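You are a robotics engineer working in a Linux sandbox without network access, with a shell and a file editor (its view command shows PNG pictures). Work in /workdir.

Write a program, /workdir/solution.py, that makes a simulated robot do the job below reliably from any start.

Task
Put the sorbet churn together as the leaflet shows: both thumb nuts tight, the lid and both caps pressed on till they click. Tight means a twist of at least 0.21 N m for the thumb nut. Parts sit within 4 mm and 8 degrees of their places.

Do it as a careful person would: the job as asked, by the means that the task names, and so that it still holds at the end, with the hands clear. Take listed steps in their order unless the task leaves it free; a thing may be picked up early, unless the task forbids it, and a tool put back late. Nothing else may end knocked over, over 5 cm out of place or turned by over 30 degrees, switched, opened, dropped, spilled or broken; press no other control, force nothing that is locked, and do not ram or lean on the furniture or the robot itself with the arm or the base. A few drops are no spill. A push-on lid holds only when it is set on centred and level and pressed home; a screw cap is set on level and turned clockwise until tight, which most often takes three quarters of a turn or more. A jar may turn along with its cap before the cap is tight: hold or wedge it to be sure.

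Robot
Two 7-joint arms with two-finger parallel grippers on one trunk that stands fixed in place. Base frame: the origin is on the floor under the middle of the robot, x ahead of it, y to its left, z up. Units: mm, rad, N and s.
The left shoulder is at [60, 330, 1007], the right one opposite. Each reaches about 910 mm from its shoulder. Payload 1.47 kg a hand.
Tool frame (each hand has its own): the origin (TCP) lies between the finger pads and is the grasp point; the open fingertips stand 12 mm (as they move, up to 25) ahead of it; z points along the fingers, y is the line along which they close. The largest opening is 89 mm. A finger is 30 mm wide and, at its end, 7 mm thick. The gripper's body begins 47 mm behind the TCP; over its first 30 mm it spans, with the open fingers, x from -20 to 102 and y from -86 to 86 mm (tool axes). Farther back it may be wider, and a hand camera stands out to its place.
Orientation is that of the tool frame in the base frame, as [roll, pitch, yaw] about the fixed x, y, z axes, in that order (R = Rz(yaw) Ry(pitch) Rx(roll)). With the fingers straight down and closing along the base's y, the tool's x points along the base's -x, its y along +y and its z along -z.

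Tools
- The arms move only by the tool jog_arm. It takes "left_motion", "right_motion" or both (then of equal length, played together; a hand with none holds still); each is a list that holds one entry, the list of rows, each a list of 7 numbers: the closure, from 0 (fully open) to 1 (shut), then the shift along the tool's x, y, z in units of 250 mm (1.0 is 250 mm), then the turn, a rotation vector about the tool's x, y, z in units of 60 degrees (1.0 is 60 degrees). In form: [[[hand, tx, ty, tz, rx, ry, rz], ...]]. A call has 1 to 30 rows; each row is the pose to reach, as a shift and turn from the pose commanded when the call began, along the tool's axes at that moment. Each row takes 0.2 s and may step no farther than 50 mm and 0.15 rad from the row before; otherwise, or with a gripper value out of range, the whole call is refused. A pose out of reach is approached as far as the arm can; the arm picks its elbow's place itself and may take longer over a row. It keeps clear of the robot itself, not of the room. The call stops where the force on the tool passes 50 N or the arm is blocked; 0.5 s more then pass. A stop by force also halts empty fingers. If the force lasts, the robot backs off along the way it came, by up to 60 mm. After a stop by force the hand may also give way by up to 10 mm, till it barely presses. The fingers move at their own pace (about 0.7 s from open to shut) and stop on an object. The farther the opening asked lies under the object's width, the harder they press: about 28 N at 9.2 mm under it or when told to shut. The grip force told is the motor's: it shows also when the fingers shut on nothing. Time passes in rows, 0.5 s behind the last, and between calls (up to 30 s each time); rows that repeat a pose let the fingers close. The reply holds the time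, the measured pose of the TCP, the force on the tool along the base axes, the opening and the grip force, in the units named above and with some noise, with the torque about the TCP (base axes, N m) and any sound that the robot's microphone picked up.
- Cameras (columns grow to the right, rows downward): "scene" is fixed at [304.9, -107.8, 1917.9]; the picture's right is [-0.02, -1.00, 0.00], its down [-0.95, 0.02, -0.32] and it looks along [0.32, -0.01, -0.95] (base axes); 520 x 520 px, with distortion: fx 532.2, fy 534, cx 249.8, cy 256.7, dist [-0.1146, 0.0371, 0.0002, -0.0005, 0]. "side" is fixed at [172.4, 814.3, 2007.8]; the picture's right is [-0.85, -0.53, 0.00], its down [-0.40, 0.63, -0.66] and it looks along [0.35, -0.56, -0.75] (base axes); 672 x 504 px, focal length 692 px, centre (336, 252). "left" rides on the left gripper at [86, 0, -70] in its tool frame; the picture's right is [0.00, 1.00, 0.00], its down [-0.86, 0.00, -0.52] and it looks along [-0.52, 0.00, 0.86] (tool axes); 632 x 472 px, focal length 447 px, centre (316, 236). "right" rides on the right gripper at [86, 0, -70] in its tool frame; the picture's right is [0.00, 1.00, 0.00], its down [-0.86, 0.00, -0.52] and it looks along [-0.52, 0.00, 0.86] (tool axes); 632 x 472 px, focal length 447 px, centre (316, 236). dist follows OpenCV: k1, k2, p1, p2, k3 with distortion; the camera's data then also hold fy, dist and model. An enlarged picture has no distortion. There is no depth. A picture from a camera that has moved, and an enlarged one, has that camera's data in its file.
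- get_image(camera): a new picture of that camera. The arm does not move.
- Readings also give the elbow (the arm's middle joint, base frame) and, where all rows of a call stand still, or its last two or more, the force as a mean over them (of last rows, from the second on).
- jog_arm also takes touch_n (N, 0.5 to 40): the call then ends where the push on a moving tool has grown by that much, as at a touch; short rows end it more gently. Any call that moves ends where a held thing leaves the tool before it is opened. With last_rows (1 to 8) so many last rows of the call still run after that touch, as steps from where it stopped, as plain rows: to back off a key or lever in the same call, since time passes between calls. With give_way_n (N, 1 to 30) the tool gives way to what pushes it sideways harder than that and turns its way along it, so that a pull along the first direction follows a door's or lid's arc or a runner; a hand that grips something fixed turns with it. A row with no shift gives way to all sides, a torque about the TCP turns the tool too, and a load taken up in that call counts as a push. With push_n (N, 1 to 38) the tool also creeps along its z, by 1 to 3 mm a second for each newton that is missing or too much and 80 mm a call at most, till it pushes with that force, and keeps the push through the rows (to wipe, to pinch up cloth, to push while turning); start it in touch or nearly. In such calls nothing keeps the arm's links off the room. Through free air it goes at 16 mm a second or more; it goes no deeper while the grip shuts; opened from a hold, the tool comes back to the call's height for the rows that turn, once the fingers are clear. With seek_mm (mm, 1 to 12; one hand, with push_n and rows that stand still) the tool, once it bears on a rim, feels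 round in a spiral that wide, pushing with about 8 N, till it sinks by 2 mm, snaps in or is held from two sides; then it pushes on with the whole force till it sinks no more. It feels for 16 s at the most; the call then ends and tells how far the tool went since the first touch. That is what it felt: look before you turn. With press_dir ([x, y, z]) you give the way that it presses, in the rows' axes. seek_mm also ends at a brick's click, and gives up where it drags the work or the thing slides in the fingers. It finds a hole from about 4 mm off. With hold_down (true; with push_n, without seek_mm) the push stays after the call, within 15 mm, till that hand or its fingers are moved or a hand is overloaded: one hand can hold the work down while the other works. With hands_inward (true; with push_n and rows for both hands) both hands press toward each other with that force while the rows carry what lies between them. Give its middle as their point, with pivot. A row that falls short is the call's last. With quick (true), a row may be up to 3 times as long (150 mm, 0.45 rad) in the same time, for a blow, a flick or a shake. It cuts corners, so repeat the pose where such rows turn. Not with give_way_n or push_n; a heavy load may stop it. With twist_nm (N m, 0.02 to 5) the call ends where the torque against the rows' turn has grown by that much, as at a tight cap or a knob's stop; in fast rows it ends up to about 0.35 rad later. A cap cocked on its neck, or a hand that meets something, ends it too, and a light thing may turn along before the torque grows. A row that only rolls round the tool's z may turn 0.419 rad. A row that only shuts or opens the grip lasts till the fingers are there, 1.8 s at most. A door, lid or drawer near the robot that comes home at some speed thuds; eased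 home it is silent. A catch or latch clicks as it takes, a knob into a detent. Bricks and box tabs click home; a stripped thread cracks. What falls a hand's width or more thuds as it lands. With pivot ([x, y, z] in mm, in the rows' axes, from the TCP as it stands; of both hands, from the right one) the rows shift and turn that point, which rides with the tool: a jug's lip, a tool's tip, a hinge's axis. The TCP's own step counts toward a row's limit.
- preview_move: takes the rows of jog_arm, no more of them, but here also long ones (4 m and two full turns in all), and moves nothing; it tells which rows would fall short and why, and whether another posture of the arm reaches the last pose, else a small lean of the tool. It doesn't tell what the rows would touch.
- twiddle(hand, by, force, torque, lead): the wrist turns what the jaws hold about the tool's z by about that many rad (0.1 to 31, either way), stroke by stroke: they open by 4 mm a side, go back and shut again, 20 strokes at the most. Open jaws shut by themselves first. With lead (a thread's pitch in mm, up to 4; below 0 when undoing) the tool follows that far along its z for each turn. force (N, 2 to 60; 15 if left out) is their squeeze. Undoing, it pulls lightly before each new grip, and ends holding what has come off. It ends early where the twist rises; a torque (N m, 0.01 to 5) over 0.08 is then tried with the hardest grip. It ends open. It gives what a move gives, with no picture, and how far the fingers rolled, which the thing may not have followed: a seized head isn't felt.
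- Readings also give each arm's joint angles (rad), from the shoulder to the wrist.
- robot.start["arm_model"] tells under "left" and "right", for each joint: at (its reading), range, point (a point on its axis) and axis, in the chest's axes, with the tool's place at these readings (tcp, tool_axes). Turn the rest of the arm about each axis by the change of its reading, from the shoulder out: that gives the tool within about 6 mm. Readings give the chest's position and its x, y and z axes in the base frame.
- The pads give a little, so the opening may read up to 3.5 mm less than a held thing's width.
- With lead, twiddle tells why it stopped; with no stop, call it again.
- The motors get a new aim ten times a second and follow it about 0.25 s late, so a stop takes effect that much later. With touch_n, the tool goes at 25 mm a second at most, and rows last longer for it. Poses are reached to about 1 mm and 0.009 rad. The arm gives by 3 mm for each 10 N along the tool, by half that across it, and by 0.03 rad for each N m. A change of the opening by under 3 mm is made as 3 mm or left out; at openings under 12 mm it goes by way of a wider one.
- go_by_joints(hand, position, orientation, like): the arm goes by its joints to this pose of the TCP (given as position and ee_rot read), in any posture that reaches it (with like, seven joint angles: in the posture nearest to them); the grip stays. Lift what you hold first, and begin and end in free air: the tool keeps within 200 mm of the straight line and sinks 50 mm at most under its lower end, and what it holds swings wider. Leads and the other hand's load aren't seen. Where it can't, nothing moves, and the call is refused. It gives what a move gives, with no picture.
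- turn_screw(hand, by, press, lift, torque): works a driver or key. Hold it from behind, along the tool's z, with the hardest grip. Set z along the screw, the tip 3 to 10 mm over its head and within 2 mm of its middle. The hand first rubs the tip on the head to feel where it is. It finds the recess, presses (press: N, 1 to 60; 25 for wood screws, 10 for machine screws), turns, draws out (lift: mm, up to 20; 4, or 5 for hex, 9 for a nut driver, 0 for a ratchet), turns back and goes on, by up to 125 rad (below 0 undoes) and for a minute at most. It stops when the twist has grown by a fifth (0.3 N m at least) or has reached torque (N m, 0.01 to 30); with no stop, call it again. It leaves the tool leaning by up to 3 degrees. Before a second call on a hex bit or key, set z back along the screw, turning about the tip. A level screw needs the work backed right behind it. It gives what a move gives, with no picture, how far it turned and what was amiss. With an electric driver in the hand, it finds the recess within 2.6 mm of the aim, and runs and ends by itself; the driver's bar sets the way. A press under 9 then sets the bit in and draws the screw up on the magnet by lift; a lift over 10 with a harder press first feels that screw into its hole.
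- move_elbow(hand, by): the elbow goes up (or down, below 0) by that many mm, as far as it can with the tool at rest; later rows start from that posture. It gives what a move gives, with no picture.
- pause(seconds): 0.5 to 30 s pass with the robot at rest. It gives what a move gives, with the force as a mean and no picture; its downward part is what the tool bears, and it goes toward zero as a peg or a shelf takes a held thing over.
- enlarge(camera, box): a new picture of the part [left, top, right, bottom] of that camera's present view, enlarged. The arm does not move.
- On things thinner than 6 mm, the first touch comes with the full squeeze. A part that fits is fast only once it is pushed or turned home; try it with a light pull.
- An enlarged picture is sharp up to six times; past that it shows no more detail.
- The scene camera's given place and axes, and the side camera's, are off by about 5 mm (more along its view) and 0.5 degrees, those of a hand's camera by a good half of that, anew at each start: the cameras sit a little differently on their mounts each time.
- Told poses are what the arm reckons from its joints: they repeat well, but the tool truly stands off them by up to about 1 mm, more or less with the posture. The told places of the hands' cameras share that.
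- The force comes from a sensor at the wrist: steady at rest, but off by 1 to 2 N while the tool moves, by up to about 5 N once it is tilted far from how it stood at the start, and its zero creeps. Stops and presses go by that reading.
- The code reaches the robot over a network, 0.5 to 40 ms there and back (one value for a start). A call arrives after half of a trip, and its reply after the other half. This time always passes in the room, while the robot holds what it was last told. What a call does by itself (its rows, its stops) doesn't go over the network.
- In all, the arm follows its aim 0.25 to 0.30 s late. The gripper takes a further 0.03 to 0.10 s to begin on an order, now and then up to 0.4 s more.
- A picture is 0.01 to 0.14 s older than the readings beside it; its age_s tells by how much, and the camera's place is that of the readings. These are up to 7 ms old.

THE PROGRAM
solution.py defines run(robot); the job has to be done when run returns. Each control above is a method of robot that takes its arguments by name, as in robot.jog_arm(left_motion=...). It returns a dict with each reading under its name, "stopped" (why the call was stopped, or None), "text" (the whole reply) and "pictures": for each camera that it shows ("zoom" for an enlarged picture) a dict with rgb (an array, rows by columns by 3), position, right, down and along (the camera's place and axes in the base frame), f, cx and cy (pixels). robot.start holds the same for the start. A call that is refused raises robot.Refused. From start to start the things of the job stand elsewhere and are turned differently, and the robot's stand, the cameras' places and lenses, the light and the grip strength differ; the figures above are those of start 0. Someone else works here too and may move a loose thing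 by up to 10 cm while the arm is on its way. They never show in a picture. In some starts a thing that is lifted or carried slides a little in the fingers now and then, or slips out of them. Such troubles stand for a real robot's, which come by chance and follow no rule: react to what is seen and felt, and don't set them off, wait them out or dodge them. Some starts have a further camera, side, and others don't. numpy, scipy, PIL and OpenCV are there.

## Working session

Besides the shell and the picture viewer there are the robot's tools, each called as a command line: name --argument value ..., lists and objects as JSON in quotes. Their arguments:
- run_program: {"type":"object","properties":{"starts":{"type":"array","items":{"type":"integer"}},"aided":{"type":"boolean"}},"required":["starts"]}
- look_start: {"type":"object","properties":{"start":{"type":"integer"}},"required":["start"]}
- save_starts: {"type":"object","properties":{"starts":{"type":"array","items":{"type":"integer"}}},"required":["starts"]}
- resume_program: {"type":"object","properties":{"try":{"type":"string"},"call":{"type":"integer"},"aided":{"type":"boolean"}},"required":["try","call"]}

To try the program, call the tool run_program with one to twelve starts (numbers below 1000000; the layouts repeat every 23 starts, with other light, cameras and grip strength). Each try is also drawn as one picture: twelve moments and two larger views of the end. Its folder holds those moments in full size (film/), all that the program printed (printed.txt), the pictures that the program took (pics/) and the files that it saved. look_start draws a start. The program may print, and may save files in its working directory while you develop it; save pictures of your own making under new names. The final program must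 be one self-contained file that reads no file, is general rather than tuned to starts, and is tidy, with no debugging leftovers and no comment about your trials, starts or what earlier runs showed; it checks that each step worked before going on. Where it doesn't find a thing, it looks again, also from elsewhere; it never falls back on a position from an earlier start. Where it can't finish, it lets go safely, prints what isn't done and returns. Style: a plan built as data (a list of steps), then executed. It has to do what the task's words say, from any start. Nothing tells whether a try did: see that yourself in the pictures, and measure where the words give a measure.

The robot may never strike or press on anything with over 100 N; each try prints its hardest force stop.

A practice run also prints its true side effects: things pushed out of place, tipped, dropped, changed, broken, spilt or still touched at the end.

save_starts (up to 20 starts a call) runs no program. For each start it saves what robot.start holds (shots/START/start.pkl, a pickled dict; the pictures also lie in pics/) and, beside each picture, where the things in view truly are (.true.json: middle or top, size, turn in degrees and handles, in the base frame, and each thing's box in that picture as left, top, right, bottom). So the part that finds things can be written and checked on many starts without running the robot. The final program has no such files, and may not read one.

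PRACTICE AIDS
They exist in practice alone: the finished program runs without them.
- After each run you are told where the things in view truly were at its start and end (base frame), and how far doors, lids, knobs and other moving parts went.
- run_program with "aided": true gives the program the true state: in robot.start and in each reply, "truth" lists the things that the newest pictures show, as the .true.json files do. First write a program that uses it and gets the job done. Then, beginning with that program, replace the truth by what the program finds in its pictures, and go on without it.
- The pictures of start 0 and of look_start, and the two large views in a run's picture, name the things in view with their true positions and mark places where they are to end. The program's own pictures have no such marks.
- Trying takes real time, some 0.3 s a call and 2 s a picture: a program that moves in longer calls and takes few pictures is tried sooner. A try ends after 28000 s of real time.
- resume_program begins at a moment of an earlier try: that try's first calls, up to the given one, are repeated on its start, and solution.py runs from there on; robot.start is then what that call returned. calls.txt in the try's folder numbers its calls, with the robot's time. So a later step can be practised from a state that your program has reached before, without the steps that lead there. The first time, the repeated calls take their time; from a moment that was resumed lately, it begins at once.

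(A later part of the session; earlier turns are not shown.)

```bash
cd /workdir/dev; cat p5_bench.py p6_plan.py hooks.py
```

```text
# ------------------------------------------------------------------- bench

SEEN = 0.55          # the least likeness at which a thing counts as seen
SURE = 0.7           # the likeness at which no better place is sought for it
STANDING = (3, 3, 0.4, 0.02, 0.02, 3)       # how far the pose of a thing on the table may be off
AREA = (480, 1040), (-760, 760)


@dataclass(eq=False)
class Thing:
    kind: Kind
    pose: np.ndarray = None
    score: float = 0.0           # its likeness when last seen; 0 while its place isn't known
    state: str = "loose"         # or "held", "fitted", "fixed"
    rough: bool = True           # until a hand's camera has seen it

    @property
    def position(self):
        return self.pose[:3, 3]

    def distance(self, points, enough):
        return self.kind.shape.distance(self.pose, points, enough)


class Bench:
    """What is known of the things on the table."""

    def __init__(self):
        self.things = [Thing(kind) for kind in PARTS + (TRAY, LEAFLET) for _ in range(kind.count)]
        self.tub = self.things[0]
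        self.sides = AREA[1]

    def known(self, kind=None, but=()):
        return [thing for thing in self.things if thing.score and thing.state != "held"
                and kind in (None, thing.kind) and thing not in but]

    def missing(self):
        return list(dict.fromkeys(thing.kind for thing in self.things if not thing.score))

    def churn(self):
        return [self.tub] + [thing for thing in self.things if thing.state == "fitted"]

    def fitted(self, kind):
        return next(thing for thing in self.churn() if thing.kind is kind)

    def solids(self, but=()):
        return [solid for thing in self.things if thing.score and thing not in but
                for solid in thing.kind.shape.placed(thing.pose)]

    def floor(self, kind, pose):
        """The height at which a thing stands at that place."""
        on_tray = any((np.abs((inverse(tray.pose) @ pose)[:2, 3]) < (148, 118)).all() for tray in self.known(TRAY))
        return TABLE + TRAY_FLOOR * (on_tray and kind is not TRAY)

    def berth(self, points, but=(), enough=25.0):
        """How far the points keep from the things and from the table's sides, up to `enough`."""
        sides = min(points[:, 1].min() - self.sides[0], self.sides[1] - points[:, 1].max())
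        return min([enough, sides] + [thing.distance(points, enough) for thing in self.known(but=but)])

    def put(self, thing, pose):
        """Sets a thing's pose; the parts that are fitted go along with the tub."""
        if thing is self.tub and thing.pose is not None:
            pose = min(TUB.alike(pose), key=lambda other: abs(wrap(yaw_of(other) - yaw_of(thing.pose))))
            for part in self.churn()[1:]:
                part.pose = pose @ inverse(thing.pose) @ part.pose
        thing.pose = pose

    def refit(self, view, thing, spread, reach, least=SEEN):
        """Sets a thing's pose right by the picture; tells whether it was seen."""
        pose, score = refine(view, thing.kind, thing.pose, self.solids([thing]), spread, reach)
        if score >= least:
            self.put(thing, pose)
            thing.score, thing.rough = score, False
        return score >= least

    def review(self, view):
        """Brings the loose things in view up to date, and forgets those that aren't where they were."""
        for thing in self.known():
            kind, others = thing.kind, self.solids([thing])
            exposure = view.exposure(kind.shape, thing.pose, others)
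            if thing.state != "loose" or exposure < (0.15 if thing is self.tub else 0.35):
                continue
            if kind in PARTS[1:]:
                thing.pose = shifted(thing.pose, (self.floor(kind, thing.pose) - thing.position[2]) * UP)
            if not thing.rough and self.refit(view, thing, STANDING, 3.0, SURE):
                continue
            if exposure < 0.55 and thing is not self.tub:
                continue
            x, y = thing.position[:2]
            finds = [refine(view, kind, thing.pose, others, STANDING, 3.0)]
            finds += self.search(view, kind, grid((x - 18, x + 18), (y - 18, y + 18), thing.position[2], kind.step),
                                 4, lambda pose: others)
            pose, score = max(finds, key=lambda find: find[1])
            if score >= SEEN:
                self.put(thing, pose)
                thing.score, thing.rough = score, False
            elif exposure > 0.3:
                thing.score = 0.0

    def search(self, view, kind, centres, count, others_at):
        """The likeliest poses of that kind at the centres, each with its likeness."""
        finds = []
        for pose in itertools.islice(likely_poses(view, kind, centres), count):
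            pose[2, 3] = self.floor(kind, pose)
            others = others_at(pose)
            pose, score = refine(view, kind, pose, others, (5, 5, 0.4, 0.02, 0.02, 8), 1.5 * kind.step)
            if view.exposure(kind.shape, pose) > 0.55:
                finds.append((pose, score))
        return finds

    def seek(self, view, kind, rough=False):
        """Searches the whole picture for things of that kind."""
        def others_at(pose):
            rivals = [thing for thing in self.known() if self.clash(thing, kind, pose)]
            if kind is not TUB:
                return self.solids(rivals)
            return self.solids(rivals + self.churn()) + [
                solid for part in self.churn()[1:]
                for solid in part.kind.shape.placed(pose @ inverse(self.tub.pose) @ part.pose)]

        centres = grid(*AREA, TABLE + TRAY_FLOOR / 2, kind.step)
        centres = centres[view.inside(view.project(centres), 10)]
        for pose, score in self.search(view, kind, centres, 6 + 3 * kind.count, others_at) if len(centres) else ():
            if score >= SEEN:
                self.offer(Thing(kind, pose, score, rough=rough))

    def outline(self):
        """The outline of the part of the table that is known to bear things."""
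        points = [apply(thing.pose, thing.kind.shape.skin) for thing in self.known() if thing.kind is not LEAFLET]
        return cv2.convexHull(np.vstack(points)[:, :2].astype(np.float32))

    @staticmethod
    def clash(thing, kind, pose):
        """Whether a thing of that kind at that pose would take this thing's room."""
        if kind is thing.kind and apart(thing.pose, pose) < (200 if kind in (TRAY, LEAFLET) else 15):
            return True
        if thing.kind is RACK or TRAY in (kind, thing.kind) and TUB not in (kind, thing.kind) and kind is not thing.kind:
            return False
        return (thing.distance(apply(pose, kind.shape.skin), 1) < -2
                or kind.shape.distance(pose, apply(thing.pose, thing.kind.shape.skin), 1) < -2)

    def offer(self, find):
        """Takes a find on, unless what is known speaks against it."""
        def weight(thing):
            return thing.score * np.ptp(thing.kind.shape.bounds, axis=0).sum() ** 0.3 * (0.8 if thing.rough else 1)

        riders = self.churn()[1:] if find.kind is TUB else []
        rivals = [thing for thing in self.known(but=riders) if self.clash(thing, find.kind, find.pose)]
        free = [thing for thing in self.things if thing.kind is find.kind and thing.state == "loose"]
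        if not free:
            return
        thing = min(free, key=lambda thing: (thing not in rivals, weight(thing)))
        if all(other.state == "loose" and weight(other) < weight(find) for other in rivals + [thing]):
            for other in rivals:
                other.score = 0.0
            self.put(thing, find.pose)
            thing.score, thing.rough = find.score, find.rough


def calibrate(views, tub):
    """From pictures of the tub from several sides: the correction of a hand camera's mount,
    the tub's pose, and how well these fit."""
    def camera(number, told):
        return lambda x: shifted(told @ nudged(frame(), x[:6]), x[12 + 3 * number:15 + 3 * number])

    sights = [Sight(view, TUB.shape, lambda x: nudged(tub, x[6:12]), camera=camera(number, view.pose))
              for number, view in enumerate(views)]
    spread = [2.5, 2.5, 6, 0.4, 0.4, 0.4] + [10, 10, 0.3, 0.02, 0.02, 4] + [0.4] * 3 * len(views)
    x = adjust(sights, spread, np.geomspace(18, 0.8, 14))
    pose = nudged(tub, x[6:12])
    return nudged(frame(), x[:6]), pose, np.mean([likeness(view, TUB, pose, ()) for view in views])


# ------------------------------------------------------------------ grasps

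LEANS = {18: 0, 12: 1, 24: 1, 30: 3, 6: 4, 0: 6, 36: 7, -12: 12, 42: 14}      # each with its cost
GAPS = {7.0: 0, 4.5: 2, 3.0: 6}                                               # between a finger and the part
RELEASE_GAP = 4.5


def hold_pose(grip, line, tips, lean, roll):
    """The tool's pose in the frame of the part."""
    tip, slope = fingertip(grip.width), math.radians(lean)
    back = float(np.clip(tip * math.tan(slope), -9, 9))
    height = tips + (16 - abs(back)) * abs(math.sin(slope)) + (grip.width / 2 + 12) * abs(math.radians(roll))
    return tool_pose((*grip.at, height), line - 90, lean, roll) @ frame((back, 0, -tip))


def crowding(berth):
    return math.inf if berth < 1.2 else max(0.0, 30 / berth - 3)


@dataclass
class Grasp:
    hand: Hand
    thing: Thing
    grip: Grip
    pose: np.ndarray         # the tool's
    held: np.ndarray         # the part's, in the frame of the shut tool
    rise: float              # from there, the fingertips are clear of the part
    opening: float = OPEN


class Planner:
    """Chooses how to take and set down a part so that the arm reaches and the gripper has room."""

    def __init__(self, bench, hands):
        self.bench, self.hands = bench, hands

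    def berth(self, pose, width, but=()):
        return self.bench.berth(apply(pose, gripper_skin(round(min(width, OPEN)))), but, 10.0)

    def setting(self, hand, thing, width, held, goals, lift):
        """The best of the goals for a part held like that, and its cost."""
        def strain(goal):
            tool = goal @ inverse(held)
            return max(hand.strain(tool), hand.strain(shifted(tool, lift * UP)))

        def room(goal):
            return crowding(self.berth(goal @ inverse(held), width + 2 * RELEASE_GAP, [thing]))

        return cheapest([(strain(goal), goal) for goal in goals], room)

    def grasp(self, things, goals, lift, former=None):
        """The best way to take one of the things to one of the goals, or None."""
        kind, options, settings = things[0].kind, [], {}
        for number, (grip, line, tips, lean, roll) in enumerate(self.holds(kind)):
            hold, held = hold_pose(grip, line, tips, lean, roll), inverse(hold_pose(grip, line, tips, lean, 0))
            plain = grip.cost + LEANS[lean] + 3 * abs(roll) + 2 * grip.tips.index(tips)
            rise = max(30.0, kind.top - tips + 15)
            for hand, thing in itertools.product(self.hands, things):
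                for alike in kind.alike(thing.pose) if kind is not TUB else [thing.pose]:
                    pose = alike @ hold
                    if hand.margin(pose) > 0:
                        cost = plain + max(hand.strain(pose), hand.strain(shifted(pose, rise * UP)))
                        if former is not None:
                            cost += 6 * (hand is not former.hand or np.abs(pose - former.pose)[:3, :3].max() > 0.08
                                         or thing is not former.thing)
                        options.append((cost, (number, Grasp(hand, thing, grip, pose, held, rise))))

        def further_cost(option):
            number, grasp = option
            key = number, grasp.hand
            if key not in settings:
                settings[key] = self.setting(grasp.hand, grasp.thing, grasp.grip.width, grasp.held, goals, lift)[1]
            return settings[key] + self.choose_opening(grasp) if settings[key] < math.inf else math.inf

        best, _ = cheapest(options, further_cost)

    @staticmethod
    def holds(kind):
        for grip in kind.grips:
            lines = grip.lines or (range(0, int(kind.period), 15) if kind.period else (0,))
            if kind.period == 360 or kind is TUB:
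                lines = {(line + flip) % 360 for line in lines for flip in (0, 180)}
            yield from itertools.product([grip], lines, grip.tips, LEANS, grip.rolls)

    def choose_opening(self, grasp):
        """Sets how wide the jaws come down; gives the cost of the room that they have."""
        width, thing = grasp.grip.width, grasp.thing
        shut = self.berth(grasp.pose, width, [thing])

        def room(opening):
            if thing.distance(apply(grasp.pose, gripper_skin(round(opening))), 1.0) < 0.5:
                return math.inf
            return crowding(min(shut, self.berth(grasp.pose, opening, [thing])))

        if crowding(shut) == math.inf:
            return math.inf
        grasp.opening, cost = cheapest([(cost, min(width + 2 * gap, OPEN)) for gap, cost in GAPS.items()], room)
        return cost

    def free_spots(self, thing):
        """Poses in which the thing could stand clear of all else."""
        outline, spots = self.bench.outline(), []
        radius = np.abs(thing.kind.shape.bounds)[:, :2].max()
        for point in grid(*AREA, 0, 30):
            inside = cv2.pointPolygonTest(outline, tuple(point[:2]), True)
            if inside > min(radius, 40) and min(hand.strain(tool_pose(point + 800 * UP, hand.azimuth(frame(point))))
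                                                for hand in self.hands) < 5:
                for yaw in (0, 90) if thing.kind.period else (0,):
                    pose = upright(*point[:2], self.bench.floor(thing.kind, frame(point)), yaw)
                    berth = self.bench.berth(apply(pose, thing.kind.shape.skin), [thing], 45.0)
                    if berth > 12:
                        spots.append((apart(pose, thing.pose) / 10 - berth, pose))
        return [alike for _, pose in sorted(spots, key=lambda spot: spot[0])[:6] for alike in thing.kind.alike(pose)]

    def post_strain(self, tub):
        """The cost of each hand working upright over the post on its own side."""
        cost = 0.0
        for hand in self.hands:
            post = post_of(tub, hand) + 200 * UP
            cost += hand.strain(tool_pose(post, hand.azimuth(frame(post))))
        return cost + max(0.0, abs(wrap(yaw_of(tub) - 90, 180)) - 40)

    def tub_spot(self):
        """Where to draw the tub so that both posts are in reach; None if it can stay."""
        tub, outline = self.bench.tub, self.bench.outline()
        if self.post_strain(tub.pose) < 8:
            return None
        x, y = tub.position[:2]
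        depth = min(50.0, cv2.pointPolygonTest(outline, (x, y), True))
        options = []
        for point in grid((x - 160, x + 60), (y - 80, y + 80), tub.position[2], 10):
            if cv2.pointPolygonTest(outline, tuple(point[:2]), True) >= depth:
                for yaw in range(40, 141, 10):
                    spot = upright(*point, yaw)
                    cost = apart(spot, tub.pose) / 25 + abs(wrap(yaw - yaw_of(tub.pose), 180)) / 20
                    options.append((cost + abs(yaw - 90) / 15 + self.post_strain(spot), spot))

        def room(spot):
            berths = [self.bench.berth(apply(pose, TUB.shape.skin), [tub], 40.0) for pose in slide(tub.pose, spot)]
            return crowding(min(berths) / 2) + (40 - berths[-1]) / 8

        spot, _ = cheapest(options, room)
        if spot is None:
            raise Trouble("there is no place for the tub where both posts are in reach")
        return slide(tub.pose, spot)[-1]


def post_of(tub, hand):
    """The foot of the post on that hand's side."""
    return max(apply(tub, [(POST, 0, 0), (-POST, 0, 0)]), key=lambda point: point[1] * hand.side)


def slide(start, goal):
    """The tub's poses on its way across the table, by the least turn."""
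    turn = wrap(yaw_of(goal) - yaw_of(start), 180)
    count = max(1, math.ceil(apart(start, goal) / 12), math.ceil(abs(turn) / 5))
    way = vec(*(goal - start)[:3, 3], 0, 0, turn)
    return [nudged(start, way * (i + 1) / count) for i in range(count)]


# ---- dev hooks (never part of the final program)
import pickle, time, traceback, copy
np.set_printoptions(precision=1,suppress=True,linewidth=200)
LOG=open('log.txt','w');NOW=[0.0,0];TRUTH=[[]];VIEWS=[];T0=time.time()
NAMES={'tub':'churn tub','canister':'steel canister','paddle':'churn paddle','lid':'canister lid','tray':'baking tray'}
def log(*a): print(f'{NOW[0]:5.0f} #{NOW[1]}',*a,file=LOG,flush=True)
def terr(kind,pose):
    tt=[x for x in TRUTH[0] if x['name']==NAMES.get(kind.name,kind.name)]
    if not tt: return ''
    c=apply(pose,(24.5 if kind is CRANK else 0,0,kind.top/2))
    x=min(tt,key=lambda x:np.linalg.norm(c-x['centre']))
    return f"err{c-x['centre']}"+(f" yaw{wrap(yaw_of(pose)-x['yaw'],kind.period):.1f}" if kind.period else '')+(f" T{x['tilt']}" if x['tilt'] else '')
class Spy:
    def __init__(s,robot): s.robot=robot;s.start=robot.start;s.Refused=robot.Refused
    def __getattr__(s,name):
        def f(**kw):
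            r=getattr(s.robot,name)(**kw);NOW[1]+=1;NOW[0]=r.get('time_s',NOW[0])
            if r.get('pictures') and 'truth' in r: TRUTH[0]=r['truth']
            ex=' | '.join(l for l in r['text'].split('\n') if l and not l.startswith(('left_','right_','time_s','chest','left joints','right joints','hardest','stops so')) and 'as was asked' not in l)
            if ex and name!='get_image': log('      <',name,ex[:330])
            return r
        return f
def wrapm(cls,name,after):
    old=getattr(cls,name)
    def new(self,*a,**k):
        t=time.process_time();r=old(self,*a,**k);after(self,r,time.process_time()-t,*a,**k);return r
    setattr(cls,name,new)
def hp(p): return f'{p[:3,3]} h{yaw_of(p):.0f} t{math.degrees(math.asin(p[2,0])):.0f}'
def things(b,only=lambda t:True): return ' '.join(f"{t.kind.name[-5:]}:{t.score:.2f}{'r'*t.rough}"+(terr(t.kind,t.pose)[3:] if t.score else '') for t in b.things if t.kind is not RACK and only(t))
wrapm(Planner,'grasp',lambda s,r,dt,*a,**k:log('   plan',f'{dt:.1f}s',r and f"{r.hand.name} {hp(r.pose)} open{r.opening:.0f} at{r.grip.at} margin{r.hand.margin(r.pose):.0f} berth{s.berth(r.pose,r.opening,[r.thing]):.1f} score{r.thing.score:.2f} {terr(r.thing.kind,r.thing.pose)}"))
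wrapm(Planner,'tub_spot',lambda s,r,dt:log('   spot',f'{dt:.1f}s',hp(s.bench.tub.pose),'->',r is not None and (hp(r),round(s.post_strain(r),1))))
wrapm(Job,'find_all',lambda s,r,dt:log('   ',f'{dt:.0f}s',things(s.bench),s.bench.sides))
wrapm(Job,'survey',lambda s,r,dt:log('   ',f'{dt:.0f}s',things(s.bench)))
wrapm(Job,'calibrate_cameras',lambda s,r,dt:log('   ',[gap_to(h.lens,LENS) for h in s.hands],things(s.bench,lambda t:t.kind is TUB)))
wrapm(Job,'grab',lambda s,r,dt,*a:r and log('   grabbed w',r.width,'f',r.force))
wrapm(Job,'straddle',lambda s,r,dt,h,*a,**k:log('   straddle',h.name,f'height {r:.1f}',hp(h.pose),h.force,terr(NUT,s.nut_for(h).pose)))
wrapm(Job,'twist',lambda s,r,dt,h:log(f'      twist {r:.3f} h{yaw_of(h.pose):.1f} w{h.width}',h.force))
wrapm(Job,'sink',lambda s,r,dt,h,aim,goal,idle,*a:log('   sink',r,'off',(h.pose@h.held-goal)[:3,3],'f',h.force-idle))
wrapm(Job,'insert',lambda s,r,dt,h,fit,seat:log('   insert',r,'off',(h.pose@h.held-seat)[:3,3],hp(h.pose),'w',h.width))
wrapm(Hand,'press',lambda s,r,dt,n,**k:log('      press',n,k,s.pose[:3,3],s.force))
wrapm(Bench,'seek',lambda s,r,dt,v,kind,rough=False:NOW[0]>40 and log('      seek',f'{dt:.0f}s',things(s,lambda t:t.kind is kind)))
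_refit=Bench.refit
def refit(s,view,thing,spread,reach,least=SEEN):
    before=thing.pose;pose,score=refine(view,thing.kind,thing.pose,s.solids([thing]),spread,reach);r=_refit(s,view,thing,spread,reach,least)
    if thing.state=='fitted' or (thing is s.tub and (not r or np.abs(gap_to(pose,before)).max()>1)): log('      refit',thing.kind.name,f'{score:.2f}','by',gap_to(pose,before),terr(thing.kind,pose))
    return r
Bench.refit=refit
_fig=Job.find_in_grip
def fig(s,hand,view):
    b=hand.held;_fig(s,hand,view);k=hand.load.kind
    log('   in grip',f'{likeness(view,k,hand.load.pose,()):.2f}','by',gap_to(hand.held,b),terr(k,hand.load.pose))
Job.find_in_grip=fig
_look=Job.look
def look(s,hand):
    known=s.bench.known();state=snapshot(s);view=_look(s,hand)
    lost=[t.kind.name for t in known if not t.score]
    if lost: log('      LOST',lost)
    VIEWS.append(dict(call=NOW[1],hand=hand.name,pose=hand.pose,width=hand.width,before=state,after=snapshot(s),truth=TRUTH[0]))
    return view
Job.look=look
def snapshot(job):
    return dict(things=[(t.kind.name,t.pose,t.score,t.state,t.rough) for t in job.bench.things],sides=job.bench.sides,at=job.calibrated_at,
      hands=[(h.lens,h.opening,h.resting,job.bench.things.index(h.load) if h.load else None,h.held,h.load_width) for h in job.hands])
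def restore(job,d):
    K={k.name:k for k in PARTS+(TRAY,LEAFLET,RACK)};b=job.bench
    b.things[:]=[Thing(K[n],*r) for n,*r in d['things']];b.tub=b.things[0];b.sides=d['sides'];job.calibrated_at=d['at']
    for h,(h.lens,h.opening,h.resting,i,h.held,h.load_width) in zip(job.hands,d['hands']): h.load=None if i is None else b.things[i]
STATES={};_attempt=attempt
def attempt(job,name,*a,**k):
    STATES[NOW[1]]=(name,snapshot(job));log(name.upper(),f'(real {time.time()-T0:.0f}s)');return _attempt(job,name,*a,**k)
_init=Trouble.__init__
def init(s,*a): _init(s,*a);log('   TROUBLE',*a)
Trouble.__init__=init
_run=run
RESUME=globals().get('RESUME')
def run(robot):
    try:
        if RESUME:
            name,d=pickle.load(open(f'/workdir/runs/{RESUME[0]}/dev.pkl','rb'))['states'][RESUME[1]] if isinstance(RESUME,tuple) else pickle.loads(RESUME)
            NOW[1]=CALL0;job=Job.__new__(Job);robot.start.setdefault('pictures',{}).update(scene=None);job.__init__(Spy(robot));restore(job,d)
            for step in PLAN[[p[0] for p in PLAN].index(name):]:
                if not attempt(job,*step): print('Not done',step[0]);break
        else: _run(Spy(robot))
    finally:
        log('END',f'(real {time.time()-T0:.0f}s)');pickle.dump(dict(views=VIEWS,states=STATES),open('dev.pkl','wb'))
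```

```bash
cd /workdir/dev; cat p7_job.py
```

```text
# --------------------------------------------------------------------- job

CLEAR_HEIGHT = TABLE + 178       # over every loose part
BAR_TOP = 144.0
PITCH = 1.25
TIGHT = 0.29                     # N m, well over the 0.21 asked for


@dataclass
class Fit:
    """How a part goes on: its seat in the frame of the part `on`, and the points, each in the
    frame of the part that guides it there, that its foot passes on the way down."""
    kind: Kind
    on: Kind
    seat: tuple
    gates: list
    yaws: tuple = (0,)
    aside: tuple = (-25, 0)      # where the hand stands, from over the first gate, to see it
    click: bool = False


class Job:
    def __init__(self, robot):
        self.robot = robot
        self.hands = [Hand(robot, "left"), Hand(robot, "right")]
        self.bench = Bench()
        self.planner = Planner(self.bench, self.hands)
        self.calibrated_at = None

    # Moving about

    def room(self, hand, poses):
        skin = hand.skin()
        return min(self.bench.berth(apply(pose, skin)) for pose in poses)

    def travel(self, hand, goal, alone=True):
        """Takes the tool to the goal: up over the things, across, and down with care."""
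        for other in self.hands:
            if alone and other is not hand:
                self.park(other)
        hand.reset()
        goal = hand.within_reach(goal)
        direct = hand.between(hand.pose, goal, 10)
        if apart(hand.pose, goal) > 45 or self.room(hand, direct) < 6:
            for height in np.arange(max(hand.pose[2, 3], goal[2, 3]), 1200, 15):
                top, over = (hand.within_reach(shifted(pose, (height - pose[2, 3]) * UP)) for pose in (hand.pose, goal))
                bridge = [top] + hand.between(top, over, 20)
                if min(self.lowest(hand, top), self.lowest(hand, over)) >= CLEAR_HEIGHT and self.room(hand, bridge) > 15:
                    break
            else:
                raise Trouble("there is no free way for the hand")
            if top[2, 3] > hand.pose[2, 3] + 2:
                hand.go(top, 30)
            hand.raise_elbow()
            hand.go(over)
            hand.reset()
        if self.lowest(hand, goal) >= CLEAR_HEIGHT and self.room(hand, [goal]) > 15:
            hand.go(goal, 25)
        elif not hand.go(goal, 8, touch_n=8):
            raise Trouble("the hand touched something on its way")
        if np.abs(gap_to(goal, hand.pose)).max() > 8:
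            raise Trouble("the arm fell short")

    @staticmethod
    def lowest(hand, pose):
        return apply(pose, hand.skin())[:, 2].min()

    def park(self, hand):
        if not hand.resting:
            hand.reset()
            if self.lowest(hand, hand.pose) < CLEAR_HEIGHT + 90:
                hand.go(hand.within_reach(shifted(hand.pose, (CLEAR_HEIGHT + 90 - self.lowest(hand, hand.pose)) * UP)))
            hand.rest()

    # Looking

    def look(self, hand):
        view = hand.look()
        if hand.load:
            self.find_in_grip(hand, view)
        self.bench.review(view)
        return view

    def find_in_grip(self, hand, view):
        """Sets right where the load sits between the jaws."""
        kind = hand.load.kind

        def fitted(held, spread, reach):
            sight = Sight(view, kind.shape, lambda x: hand.pose @ nudged(frame(), x) @ held)
            held = nudged(frame(), adjust([sight], spread, np.geomspace(reach, 0.5, 5))) @ held
            return likeness(view, kind, hand.pose @ held, ()), held

        score, held = fitted(hand.held, (1, 0.3, 0.4, 0.3, 0.7, 0.7), 2.0)
        if score < SURE:
            down = hand.pose[:3, :3].T @ -UP
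            starts = [nudged(frame(), vec(*slid * down, 0, turn, 0)) @ hand.held
                      for slid in (-4, 0, 4, 8, 12) for turn in (-12, -6, 0, 6, 12)]
            moved = max((fitted(start, (3, 0.3, 3, 0.3, 4, 1), 4.0) for start in starts), key=lambda pair: pair[0])
            if moved[0] > score + 0.12:
                score, held = moved
        hand.held = held
        hand.load.pose = hand.pose @ held

    def look_down(self, point, height=370):
        """A picture from straight over the point, by the hand on that side."""
        hand = self.hands[int(point[1] < self.bench.tub.position[1] if self.bench.tub.score else point[1] < 0)]
        poses = [camera_on(vec(*point[:2], TABLE), height, 0, lean) for lean in (PLUMB, 24, 16, 8)]
        self.travel(hand, next((pose for pose in poses if hand.bend(pose) > 22), poses[-1]))
        return self.look(hand)

    def look_over(self, kinds):
        """Seeks these kinds in the pictures of the fixed cameras."""
        for hand in self.hands:
            self.park(hand)
        for camera in ("scene", "side"):
            wanted = [kind for kind in self.bench.missing() if kind in kinds]
            if wanted and camera in self.robot.start["pictures"]:
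                view = View(self.robot.get_image(camera=camera)["pictures"][camera])
                for kind in wanted:
                    self.bench.seek(view, kind, rough=True)

    def find(self, kind):
        """The loose things of that kind; if none is known, looks for one all over the table."""
        def loose():
            return [thing for thing in self.bench.known(kind) if thing.state == "loose"]

        last = [thing.position for thing in self.bench.things
                if thing.kind is kind and thing.state == "loose" and thing.pose is not None]
        sweep = grid((620, 820), (self.bench.sides[0] + 200, self.bench.sides[1] - 150), TABLE, 190)
        for point in [*last, None, *sweep]:
            for thing in loose():
                if thing.rough:
                    self.bench.seek(self.look_down(thing.position), kind)
            if loose():
                break
            if point is None:
                self.look_over([kind])
            else:
                self.bench.seek(self.look_down(point), kind)
        if not loose():
            raise Trouble(f"no {kind.name} is to be seen")
        return loose()

    def find_all(self):
        self.look_over(self.bench.missing())
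        if self.bench.known(TRAY):
            span = self.bench.outline()[:, 0, 1]
            self.bench.sides = span.min() - 85, span.max() + 120
        if not self.bench.tub.score:
            self.find(TUB)

    def calibrate_cameras(self):
        """Finds how each hand's camera sits on its mount, from pictures of the tub."""
        tub = self.bench.tub
        if self.calibrated_at is not None and np.abs(gap_to(tub.pose, self.calibrated_at)).max() < 15:
            return
        for hand in self.hands:
            views = []
            for turn in (0, -50, -100, 50, 100):
                poses = [camera_on(tub.position + 90 * UP, distance, hand.azimuth(tub.pose) + turn, lean)
                         for lean in (22, 31, 12, 38, 2, -12) for distance in (260, 310)]
                poses = [pose for pose in poses if hand.strain(pose) < 25 and self.lowest(hand, pose) > CLEAR_HEIGHT]
                if poses:
                    self.travel(hand, poses[0])
                    views.append(hand.look())
            for offset in [0] + ring_of(9, 0) + ring_of(18, 0, 10) if views else ():
                mount, pose, score = calibrate(views, shifted(tub.pose, offset))
                if score > SURE:
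                    break
            else:
                tub.score = 0.0
                self.look_over([TUB])
                raise Trouble("the tub is not where it was seen")
            hand.lens = hand.lens @ mount
            self.bench.put(tub, pose)
            tub.score, tub.rough = score, False
        self.calibrated_at = tub.pose

    def survey(self):
        """Looks at all things from near."""
        for thing in self.bench.known(TRAY) + self.bench.known():
            if thing.score and thing.rough and thing.kind is not LEAFLET:
                view = self.look_down(thing.position + (15, 0, 0))
                for kind in self.bench.missing():
                    self.bench.seek(view, kind)
        self.bench.things += [Thing(RACK, pack.pose, 1.0, "fixed", False) for pack in self.bench.known(PACK)]

    # Taking and setting down

    def grab(self, kind, goals, lift):
        """Shuts the jaws on a thing of that kind, in a way that suits the goals."""
        grasp = None
        for _ in range(8):
            former, grasp = grasp, self.planner.grasp(self.find(kind), goals(), lift, grasp)
            if grasp is None:
                return None
            hand = grasp.hand
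            off = np.abs(gap_to(shifted(grasp.pose, grasp.rise * UP), hand.pose))
            if former is not None and off.max() < 6:
                break
            near = former is not None and off[:2].max() < 30
            self.travel(hand, shifted(grasp.pose, (grasp.rise + (0 if near else 95)) * UP))
            hand.set_jaws(grasp.opening)
            view = self.look(hand)
            if not grasp.thing.score:
                self.bench.seek(view, kind)
        else:
            raise Trouble(f"the {kind.name} is seen somewhere else each time")
        hand.set_jaws(grasp.opening)
        hand.reset()
        hand.descend(grasp.pose, (grasp.rise - 6, grasp.rise - 14, 0))
        if hand.pose[2, 3] > grasp.pose[2, 3] + 2.5:
            raise Trouble(f"the fingers met something beside the {kind.name}")
        miss = (inverse(hand.pose) @ grasp.pose)[:3, 3] * (1, 0, 1)
        hand.set_jaws(0)
        if not -4 < hand.width - grasp.grip.width < 2.5:
            hand.set_jaws(grasp.opening)
            raise Trouble(f"the jaws did not close on the {kind.name}")
        hand.load, hand.held, hand.load_width = grasp.thing, shifted(grasp.held, miss), hand.width
        hand.load.state = "held"
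        return hand

    def pick(self, kind, goals, lift):
        """Lifts a thing of that kind; one that can't be taken straight to a goal is first stood elsewhere."""
        hand = self.grab(kind, goals, lift)
        if hand is None:
            hand = self.grab(kind, lambda: self.planner.free_spots(self.find(kind)[0]), 30)
            if hand is not None:
                hand.shift(30 * UP, 10)
                self.set_down(hand)
                hand = self.grab(kind, goals, lift)
        if hand is None:
            raise Trouble(f"the {kind.name} can't be gripped where it stands")
        hand.shift(30 * UP, 10)
        return hand

    def release(self, hand, state):
        """Opens the jaws and lifts them clear."""
        thing = hand.load
        thing.pose, thing.state = hand.pose @ hand.held, state
        hand.load = None
        hand.set_jaws(hand.width + 2 * RELEASE_GAP + 1)
        top = thing.position[2] + thing.kind.top
        hand.go(hand.within_reach(shifted(hand.aim, (top + 35 - self.lowest(hand, hand.pose)) * UP)), 15)
        hand.reset()

    def set_down(self, hand):
        """Stands the load on a free spot."""
        thing = hand.load
        spot, _ = self.planner.setting(hand, thing, hand.width, hand.held, self.planner.free_spots(thing), 30)
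        if spot is None:
            raise Trouble(f"there is no free spot for the {thing.kind.name}")
        self.travel(hand, shifted(spot @ inverse(hand.held), 25 * UP))
        idle = hand.force
        hand.shift(-40 * UP, 2, touch_n=4)
        hand.relieve(idle)
        self.release(hand, "loose")
        thing.pose = spot

    def draw_tub(self):
        """Slides the tub to where each hand reaches the post on its side."""
        tub = self.find(TUB)[0]
        for _ in range(3):
            spot = self.planner.tub_spot()
            if spot is None:
                break
            hand = self.grab(TUB, lambda: [slide(tub.pose, spot)[-1]], 0)
            if hand is None:
                raise Trouble("the tub can't be gripped")
            way = [pose @ inverse(hand.held) for pose in slide(tub.pose, spot)]
            hand.follow([shifted(pose, 1.5 * UP) for pose in way] + [way[-1]])
            self.release(hand, "loose")
            tub.pose = upright(*tub.position[:2], TABLE, yaw_of(tub.pose))
            self.look_down(tub.position)
            if apart(self.find(TUB)[0].pose, spot) < 8:
                break
        tub.pose = min(TUB.alike(tub.pose), key=lambda pose: abs(wrap(yaw_of(pose) - 90)))

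    # Fitting

    def seats(self, fit):
        self.find(TUB)
        base = self.bench.fitted(fit.on).pose
        return [alike for yaw in fit.yaws for alike in fit.kind.alike(base @ upright(*fit.seat, yaw))]

    def gates(self, fit, seat):
        return [frame(apply(self.bench.fitted(guide).pose, point), seat[:3, :3]) for guide, point in fit.gates]

    def fit_part(self, fit):
        seat = self.seats(fit)[0]
        lift = (self.gates(fit, seat)[0] - seat)[2, 3] + 15
        hand = self.pick(fit.kind, lambda: self.seats(fit), lift)
        for attempt in range(3):
            seat = self.take_aim(hand, fit, lift)
            if self.insert(hand, fit, seat):
                break
            hand.go(hand.within_reach(shifted(seat @ inverse(hand.held), lift * UP)), 5)
        else:
            raise Trouble(f"the {fit.kind.name} does not go in")
        part = hand.load
        self.release(hand, "fitted")
        part.pose = frame((*part.position[:2], seat[2, 3]), part.pose[:3, :3])
        self.check_fitted(hand, part, seat)

    def take_aim(self, hand, fit, lift):
        """Looks at the load and its place in one picture; gives the seat to go for."""
        for _ in range(3):
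            seat, _ = self.planner.setting(hand, hand.load, hand.width, hand.held, self.seats(fit), lift)
            if seat is None:
                raise Trouble(f"the {fit.kind.name} can't be brought to its place")
            over = shifted(self.gates(fit, seat)[0], 15 * UP) @ inverse(hand.held)
            stands = [shifted(over, fit.aside[0] * toward(yaw_of(over)) + side * fit.aside[1] * over[:3, 1])
                      for side in (1, -1)]
            self.travel(hand, max(stands, key=hand.margin))
            view = self.look(hand)
            if not self.bench.tub.score:
                self.bench.seek(view, TUB)
                continue
            for guide in dict.fromkeys([guide for guide, _ in fit.gates] + [fit.on]):
                if guide is not TUB:
                    self.bench.refit(view, self.bench.fitted(guide), guide.play, 2.0, 0.4)
            before, seat = seat, min(self.seats(fit), key=lambda pose: np.abs(gap_to(pose, seat)).max())
            if np.abs(gap_to(seat, before)).max() < 8:
                return seat
        raise Trouble("the tub is seen somewhere else each time")

    def insert(self, hand, fit, seat):
        """Brings the load down through the gates to its seat; tells whether it got there."""
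        gates = self.gates(fit, seat)
        axis, tool = seat[:3, 2], inverse(hand.held)
        hand.reset()
        hand.heard = ""
        hand.go(shifted(gates[0] @ tool, 12 * UP), 10)
        idle = hand.force
        hand.descend(gates[0] @ tool, (8, 4))
        for gate in gates:
            if self.height_over(hand, gate) > 0.5 and not self.sink(hand, nudged(gate @ tool, hand.trim), gate, idle):
                return False
        beyond = shifted(hand.aim, -(self.height_over(hand, seat) + 4) * axis)
        if not self.sink(hand, beyond, seat, idle, 5.0 if fit.click else 2.5):
            return False
        for newtons in (12, 18, 24) if fit.click else ():
            hand.press(newtons)
            if "snap" in hand.heard:
                break
        hand.relieve(idle)
        return "snap" in hand.heard or not fit.click

    @staticmethod
    def height_over(hand, goal):
        return (hand.pose @ hand.held - goal)[2, 3]

    def sink(self, hand, aim, goal, idle, slack=1.5):
        """Lowers the tool toward its aim, easing the load past edges; tells whether it reached the goal."""
        hand.follow(hand.between(hand.aim, aim, 2.0), touch_n=5)
        for search in ({}, {}, {"seek_mm": 3}):
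            before = self.height_over(hand, goal)
            if before < slack or "snap" in hand.heard:
                return True
            hand.press(8, **search)
            hand.relieve(idle)
            if slack < self.height_over(hand, goal) < before - 1:
                hand.shift((aim - hand.pose)[2, 3] * goal[:3, 2], 2.0, touch_n=5)
        return self.height_over(hand, goal) < slack

    def check_fitted(self, hand, part, seat):
        view = self.look(hand)
        self.bench.refit(view, part, part.kind.play, 3.0, 0.4)

    # Nuts

    def nut_for(self, hand):
        post = post_of(self.bench.tub.pose, hand)
        return min((part for part in self.bench.churn() if part.kind is NUT), key=lambda nut: apart(nut.pose, frame(post)))

    def straddle(self, hand, headings, lean, gap, alone=True):
        """Lowers the open jaws round the nut on that hand's side; gives the nut's height over the bar."""
        def tool(heading):
            return upright(*nut.position, heading + 90) @ hold_pose(NUT.grips[0], 0, 5.5, lean, 0)

        self.find(TUB)
        nut = self.nut_for(hand)
        heading = min(headings, key=lambda heading: hand.strain(tool(heading)) + headings.index(heading))
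        self.travel(hand, shifted(tool(heading), 40 * UP), alone)
        hand.set_jaws(NUT.grips[0].width + 2 * gap)
        view = self.look(hand)
        if not self.bench.tub.score:
            raise Trouble("the tub is not where it was")
        post = post_of(self.bench.tub.pose, hand)
        finds = [refine(view, NUT, frame(post + height * UP), self.bench.solids([nut]), (0.4, 0.4, 2, 1, 1, 0.01), 2.5)
                 for height in BAR_TOP + np.arange(0, 13, 3)]
        pose, score = max(finds, key=lambda find: find[1])
        if score < 0.45:
            raise Trouble("the thumb nut is not on its post")
        nut.pose = frame((*post[:2], pose[2, 3]))
        hand.reset()
        hand.descend(tool(heading), (30, 22, 0))
        if hand.pose[2, 3] > tool(heading)[2, 3] + 3:
            raise Trouble("the fingers met the thumb nut")
        return pose[2, 3] - post[2] - BAR_TOP

    def run_nut_down(self, side):
        """Spins a nut down its stud until it bears on the bar."""
        hand, bore = self.hands[side], False
        for _ in range(7):
            height = self.straddle(hand, [hand.azimuth(self.nut_for(hand).pose)], 0, 5)
            if bore and height < 1.5:
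                return
            reply = hand.call("twiddle", hand=hand.name, by=20.0, force=8.0, torque=0.07, lead=PITCH)
            bore = "twist" in reply["text"]
            hand.opening = hand.width
            hand.reset()
            hand.set_jaws(NUT.grips[0].width + 10)
            hand.shift(40 * UP, 15)
            hand.unwind()
        raise Trouble("the thumb nut does not run down")

    def twist(self, hand):
        """The clockwise torque on the tool, as a mean."""
        readings = []
        for _ in range(3):
            hand.call("pause", seconds=0.5)
            readings.append(hand.torque[2])
        return np.mean(readings)

    def tighten_nut(self, side):
        """Turns a nut tight while the other hand's open jaws keep the tub from turning along."""
        hand, helper = self.hands[side], self.hands[1 - side]
        outward = bearing(post_of(self.bench.tub.pose, helper) - self.bench.tub.position)
        self.straddle(helper, [outward + turn for turn in (0, 15, -15, 30, -30, 45, -45)], -10, 2)
        for start in (30, 15, 40):
            self.straddle(hand, [hand.azimuth(self.nut_for(hand).pose) + start], 0, 5, alone=False)
            idle = (self.twist(hand) + self.twist(hand)) / 2
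            hand.set_jaws(0)
            torques = [0.0]
            while len(torques) < 24 and min(torques[-2:]) < TIGHT:
                hand.follow([nudged(hand.aim, vec(0, 0, 0, 0, 0, -3 if torques[-1] < TIGHT else -0.5))] * 2)
                torques.append(self.twist(hand) - idle)
            hand.set_jaws(NUT.grips[0].width + 10)
            hand.shift(40 * UP, 15)
            if np.sort(torques)[-3:].mean() > TIGHT - 0.04:
                helper.shift(40 * UP, 15)
                return
        raise Trouble("the thumb nut does not get tight")

    # Trouble

    def recover(self):
        """Brings the hands back to rest, empty."""
        for hand in self.hands:
            hand.reset()
            if hand.load and hand.width < hand.load_width - 5:
                hand.load.state, hand.load.score, hand.load = "loose", 0.0, None
            if hand.load is self.bench.tub:
                self.release(hand, "loose")
            elif hand.load:
                self.set_down(hand)
            elif not hand.resting:
                hand.set_jaws(hand.width + 4)
        for hand in self.hands:
            self.park(hand)

    def finish(self):
        for hand in self.hands:
            self.park(hand)


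def pack_fit(yaw):
    x, y, _ = SLOT * toward(yaw)
    return Fit(PACK, TUB, (x, y, 14), [(TUB, (x, y, 87))], (yaw + 90,))


def nut_fit(x):
    return Fit(NUT, TUB, (x, 0, 151.7), [(TUB, (x, 0, 159))])


OVER_PADDLE = PADDLE, (0, 0, 156)
OVER_PIN = CRANK, (CRANK_THROW, 0, 59)

PLAN = [
    ("find the things", Job.find_all),
    ("calibrate the hand cameras", Job.calibrate_cameras),
    ("look at the parts", Job.survey),
    ("draw the tub within reach", Job.draw_tub),
    ("check the hand cameras", Job.calibrate_cameras),
    ("canister into the tub", Job.fit_part, Fit(CANISTER, TUB, (0, 0, 14), [(TUB, (0, 0, 87))])),
    *((f"freezer pack {number} into its slot", Job.fit_part, pack_fit(yaw))
      for number, yaw in enumerate((45, 315, 135, 225), 1)),
    ("paddle into the canister", Job.fit_part, Fit(PADDLE, TUB, (0, 0, 18), [(CANISTER, (0, 0, 103))])),
    ("lid pressed on", Job.fit_part,
     Fit(LID, TUB, (0, 0, 108), [OVER_PADDLE, (PADDLE, (0, 0, 141)), (CANISTER, (0, 0, 103))],
         aside=(-58, 0), click=True)),
    ("cross bar over the posts", Job.fit_part,
     Fit(BAR, TUB, (0, 0, 132), [OVER_PADDLE, (PADDLE, (0, 0, 142)), (TUB, (0, 0, 158))], aside=(0, 32))),
    ("left thumb nut onto its stud", Job.fit_part, nut_fit(POST)),
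    ("left thumb nut run down", Job.run_nut_down, 0),
    ("right thumb nut onto its stud", Job.fit_part, nut_fit(-POST)),
    ("right thumb nut run down", Job.run_nut_down, 1),
    ("right thumb nut tight", Job.tighten_nut, 1),
    ("left thumb nut tight", Job.tighten_nut, 0),
    ("crank onto the paddle", Job.fit_part,
     Fit(CRANK, PADDLE, (0, 0, 128.5), [OVER_PADDLE, (PADDLE, (0, 0, 145.5))], (0, 180), aside=(0, 28))),
    ("red cap pressed onto the hub", Job.fit_part, Fit(HUB_CAP, TUB, (0, 0, 162), [OVER_PADDLE], click=True)),
    ("wooden grip onto the pin", Job.fit_part, Fit(HANDLE, CRANK, (CRANK_THROW, 0, 9.5), [OVER_PIN])),
    ("green cap pressed onto the pin", Job.fit_part,
     Fit(GRIP_CAP, CRANK, (CRANK_THROW, 0, 46.3), [OVER_PIN], click=True)),
    ("hands clear", Job.finish),
]


def attempt(job, name, action, *arguments, tries=4):
    """Carries out one step, anew after each trouble; tells whether it is done."""
    for _ in range(tries):
        try:
            action(job, *arguments)
            return True
        except Trouble as trouble:
            print(f"{name}: {trouble}")
        try:
            job.recover()
        except Trouble as trouble:
            print(f"while backing off: {trouble}")
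    return False


def run(robot):
    job = Job(robot)
    for number, step in enumerate(PLAN):
        if not attempt(job, *step):
            print("Not done:", "; ".join(name for name, *_ in PLAN[number:]))
            return
    print("The churn is put together.")
```

run_program --starts '[14]' --aided true

```text
start 14: the program ran to its end; ended at 416 s after 196 calls; force stops 0; side effects: none; picture: runs/017_start14/film.png
truly, at the start (base frame, mm): churn tub middle [632.0, -47.0, 818.0], turned -91.0 degrees; steel canister middle [738.0, -402.0, 794.0], turned -99.0 degrees; freezer pack middle [651.0, -225.0, 790.0], turned -9.0 degrees; freezer pack middle [643.0, -274.0, 790.0], turned -9.0 degrees; freezer pack middle [635.0, -324.0, 790.0], turned -9.0 degrees; freezer pack middle [626.0, -373.0, 790.0], turned -9.0 degrees; churn paddle middle [759.0, -278.0, 821.0], turned -99.0 degrees; cross bar middle [784.0, 303.0, 750.0], turned -70.0 degrees; crank middle [625.0, 231.0, 772.0], turned -70.0 degrees; wooden grip middle [673.0, 291.0, 762.0], turned 137.0 degrees; canister lid middle [666.0, 367.0, 755.0], turned -70.0 degrees; thumb nut middle [583.0, 318.0, 751.0], turned -39.0 degrees; thumb nut middle [716.0, 229.0, 751.0], turned 13.0 degrees; red hub cap middle [764.0, 181.0, 751.0], turned -70.0 degrees; green grip cap middle [702.0, 173.0, 751.0], turned -70.0 degrees; baking tray middle [704.0, 285.0, 746.0], turned -70.0 degrees
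truly, at the end (base frame, mm): churn tub middle [632.0, -47.0, 818.0], turned -91.0 degrees; steel canister middle [632.0, -47.0, 804.0], turned -57.0 degrees; freezer pack middle [720.0, -430.0, 790.0], turned 180.0 degrees; freezer pack middle [722.0, -370.0, 790.0], turned 179.0 degrees; freezer pack middle [720.0, -130.0, 786.0], turned 0.0 degrees; freezer pack middle [626.0, -373.0, 790.0], turned -9.0 degrees; churn paddle middle [759.0, -278.0, 821.0], turned -99.0 degrees; cross bar middle [784.0, 303.0, 750.0], turned -70.0 degrees; crank middle [625.0, 231.0, 772.0], turned -70.0 degrees; wooden grip middle [673.0, 291.0, 762.0], turned 137.0 degrees; canister lid middle [666.0, 367.0, 755.0], turned -70.0 degrees; thumb nut middle [583.0, 318.0, 751.0], turned -39.0 degrees; thumb nut middle [716.0, 229.0, 751.0], turned 13.0 degrees; red hub cap middle [764.0, 181.0, 751.0], turned -70.0 degrees; green grip cap middle [702.0, 173.0, 751.0], turned -70.0 degrees
freezer pack 1 into its slot: the hand touched something on its way
freezer pack 1 into its slot: the hand touched something on its way
freezer pack 1 into its slot: the hand touched something on its way
freezer pack 1 into its slot: the hand touched something on its way
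Not done: freezer pack 1 into its slot; freezer pack 2 into its slot; freezer pack 3 into its slot; freezer pack 4 into its slot; paddle into the canister; lid pressed on; cross bar over the posts; left thumb nut onto its stud; left thumb nut run down; right thumb nut onto its stud; right thumb nut run down; right thumb nut tight; left thumb nut tight; crank onto the paddle; red cap pressed onto the hub; wooden grip onto the pin; green cap pressed onto the pin; hands clear
```

```bash
cd /workdir/runs/017_start14; ls; cat log.txt | cut -c1-420
```

```text
calls.txt
dev.pkl
film
film.png
log.txt
pics
printed.txt
solution.py
    0 #0 FIND THE THINGS (real 3s)
    7 #3 CALIBRATE THE HAND CAMERAS (real 72s)
   56 #16       < jog_arm left hand out of reach, approached as far as the arm can: row 6 (row 6: the arm is stretched; short by 3.0 mm and 0.07 rad)
  102 #43 LOOK AT THE PARTS (real 187s)
  126 #55       LOST ['canister', 'wooden grip']
  126 #55       seek 1s ister:0.00r
  126 #55       seek 0s  grip:0.00r
  126 #55 DRAW THE TUB WITHIN REACH (real 222s)
  126 #55    spot 0.0s [631.8 -46.9 740. ] h88 t0 -> False
  126 #55 CHECK THE HAND CAMERAS (real 222s)
  126 #55 CANISTER INTO THE TUB (real 222s)
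  132 #59       seek 1s ister:0.88[-0.1  0.6 -0.1]
  132 #59    plan 0.1s right [ 737.9 -401.4  843.5] h0 t18 open89 at(0, 0) margin113 berth10.0 score0.88 err[-0.1  0.6 -0.1]
  137 #63    plan 0.1s right [ 738.4 -401.8  843.4] h0 t18 open89 at(0, 0) margin113 berth10.0 score0.83 err[ 0.4  0.2 -0.2]
  144 #67    plan 0.1s right [ 738.9 -401.5  843.5] h0 t18 open89 at(0, 0) margin112 berth10.0 score0.73 err[ 0.9  0.5 -0.1]
  151 #72    grabbed w 78.9 f [-0.6  0.   1.9]
  162 #78    in grip 0.74 by [-1.3  0.1  1.3 -0.  -0.6 -0.2] err[ 0.3  0.3 -0.6] T1
  168 #82    sink True off [-0.3 -0.3  0.3] f [0.  0.1 0. ]
  177 #84    sink True off [ 0.4  0.4 -0.4] f [-0.2 -0.2  2.1]
  178 #85    insert True off [-0.7 -0.1 -0.5] [631.5 -47.2 854. ] h43 t19 w 78.9
  181 #89       refit canister 0.76 by [ 0.2  0.  -0.   0.   0.1 -0. ] err[0.7 0.2 0.1]
  181 #89 FREEZER PACK 1 INTO ITS SLOT (real 306s)
  181 #89    plan 0.7s right [ 648.7 -224.5  848.3] h81 t30 open58 at(0, 0) margin152 berth10.0 score0.85 err[-1.7  4.4 -0.5] yaw0.3
  190 #95    plan 0.6s right [ 649.9 -228.5  848.2] h80 t30 open58 at(0, 0) margin153 berth10.0 score1.00 err[-0.4  0.3 -0.5] yaw-0.9
  198 #99       refit tub 0.65 by [-0.2  0.4  0.  -0.   0.   0.4] err[0.5 1.2 0.2] yaw-0.2
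  198 #99    plan 0.4s right [ 650.  -228.3  848.3] h80 t30 open58 at(0, 0) margin153 berth10.0 score1.00 err[-0.4  0.5 -0.5] yaw-0.8
  206 #104    grabbed w 43.9 f [ 0.4  0.2 -0.2]
  215 #108    TROUBLE the hand touched something on its way
  245 #117    plan 0.5s right [ 641.3 -279.   848.3] h80 t30 open58 at(0, 0) margin157 berth10.0 score0.87 err[-1.  -1.1 -0.5] yaw-0.7
  253 #122    plan 0.3s right [ 642.1 -277.8  848.2] h80 t30 open58 at(0, 0) margin157 berth10.0 score1.00 err[-0.3  0.  -0.5] yaw-0.8
  260 #126    plan 0.4s right [ 641.8 -277.8  848.3] h80 t30 open58 at(0, 0) margin156 berth10.0 score1.00 err[-0.5  0.1 -0.5] yaw-0.5
  268 #131    grabbed w 43.9 f [ 0.2  0.3 -0.2]
  277 #135    TROUBLE the hand touched something on its way
  307 #144    plan 0.8s right [ 633.2 -328.5  848.3] h80 t30 open58 at(0, 0) margin157 berth10.0 score0.89 err[-1.1 -0.6 -0.5] yaw-1.1
  315 #149    plan 0.5s right [ 633.7 -327.1  848.2] h81 t30 open58 at(0, 0) margin156 berth10.0 score1.00 err[-0.7  0.8 -0.6] yaw-0.5
  323 #153    plan 0.6s right [ 633.6 -327.   848.3] h80 t30 open58 at(0, 0) margin156 berth10.0 score1.00 err[-0.7  0.8 -0.5] yaw-0.7
  331 #158    grabbed w 43.9 f [ 0.3  0.4 -0.3]
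  340 #162    TROUBLE the hand touched something on its way
  362 #170    plan 0.7s right [ 720.  -133.9  844.3] h90 t30 open58 at(0, 0) margin59 berth10.0 score1.00 err[ 85.  194.   -4.5] yaw9.0
  370 #175       refit tub 0.86 by [-1.5 -0.2 -0.1 -0.   0.   0.2] err[-0.4  0.4  0.2] yaw-0.4
  370 #175    plan 0.5s right [ 720.7 -134.7  844.2] h90 t30 open58 at(0, 0) margin59 berth10.0 score1.00 err[-0.3  0.2 -0.6] yaw-0.2
  378 #179    plan 0.6s right [ 720.6 -134.1  844.1] h89 t30 open58 at(0, 0) margin60 berth10.0 score1.00 err[-0.4  0.8 -0.6] yaw-0.5
  385 #184    grabbed w 43.9 f [0.1 0.4 2.3]
  394 #188    TROUBLE the hand touched something on its way
  416 #196 END (real 707s)
```

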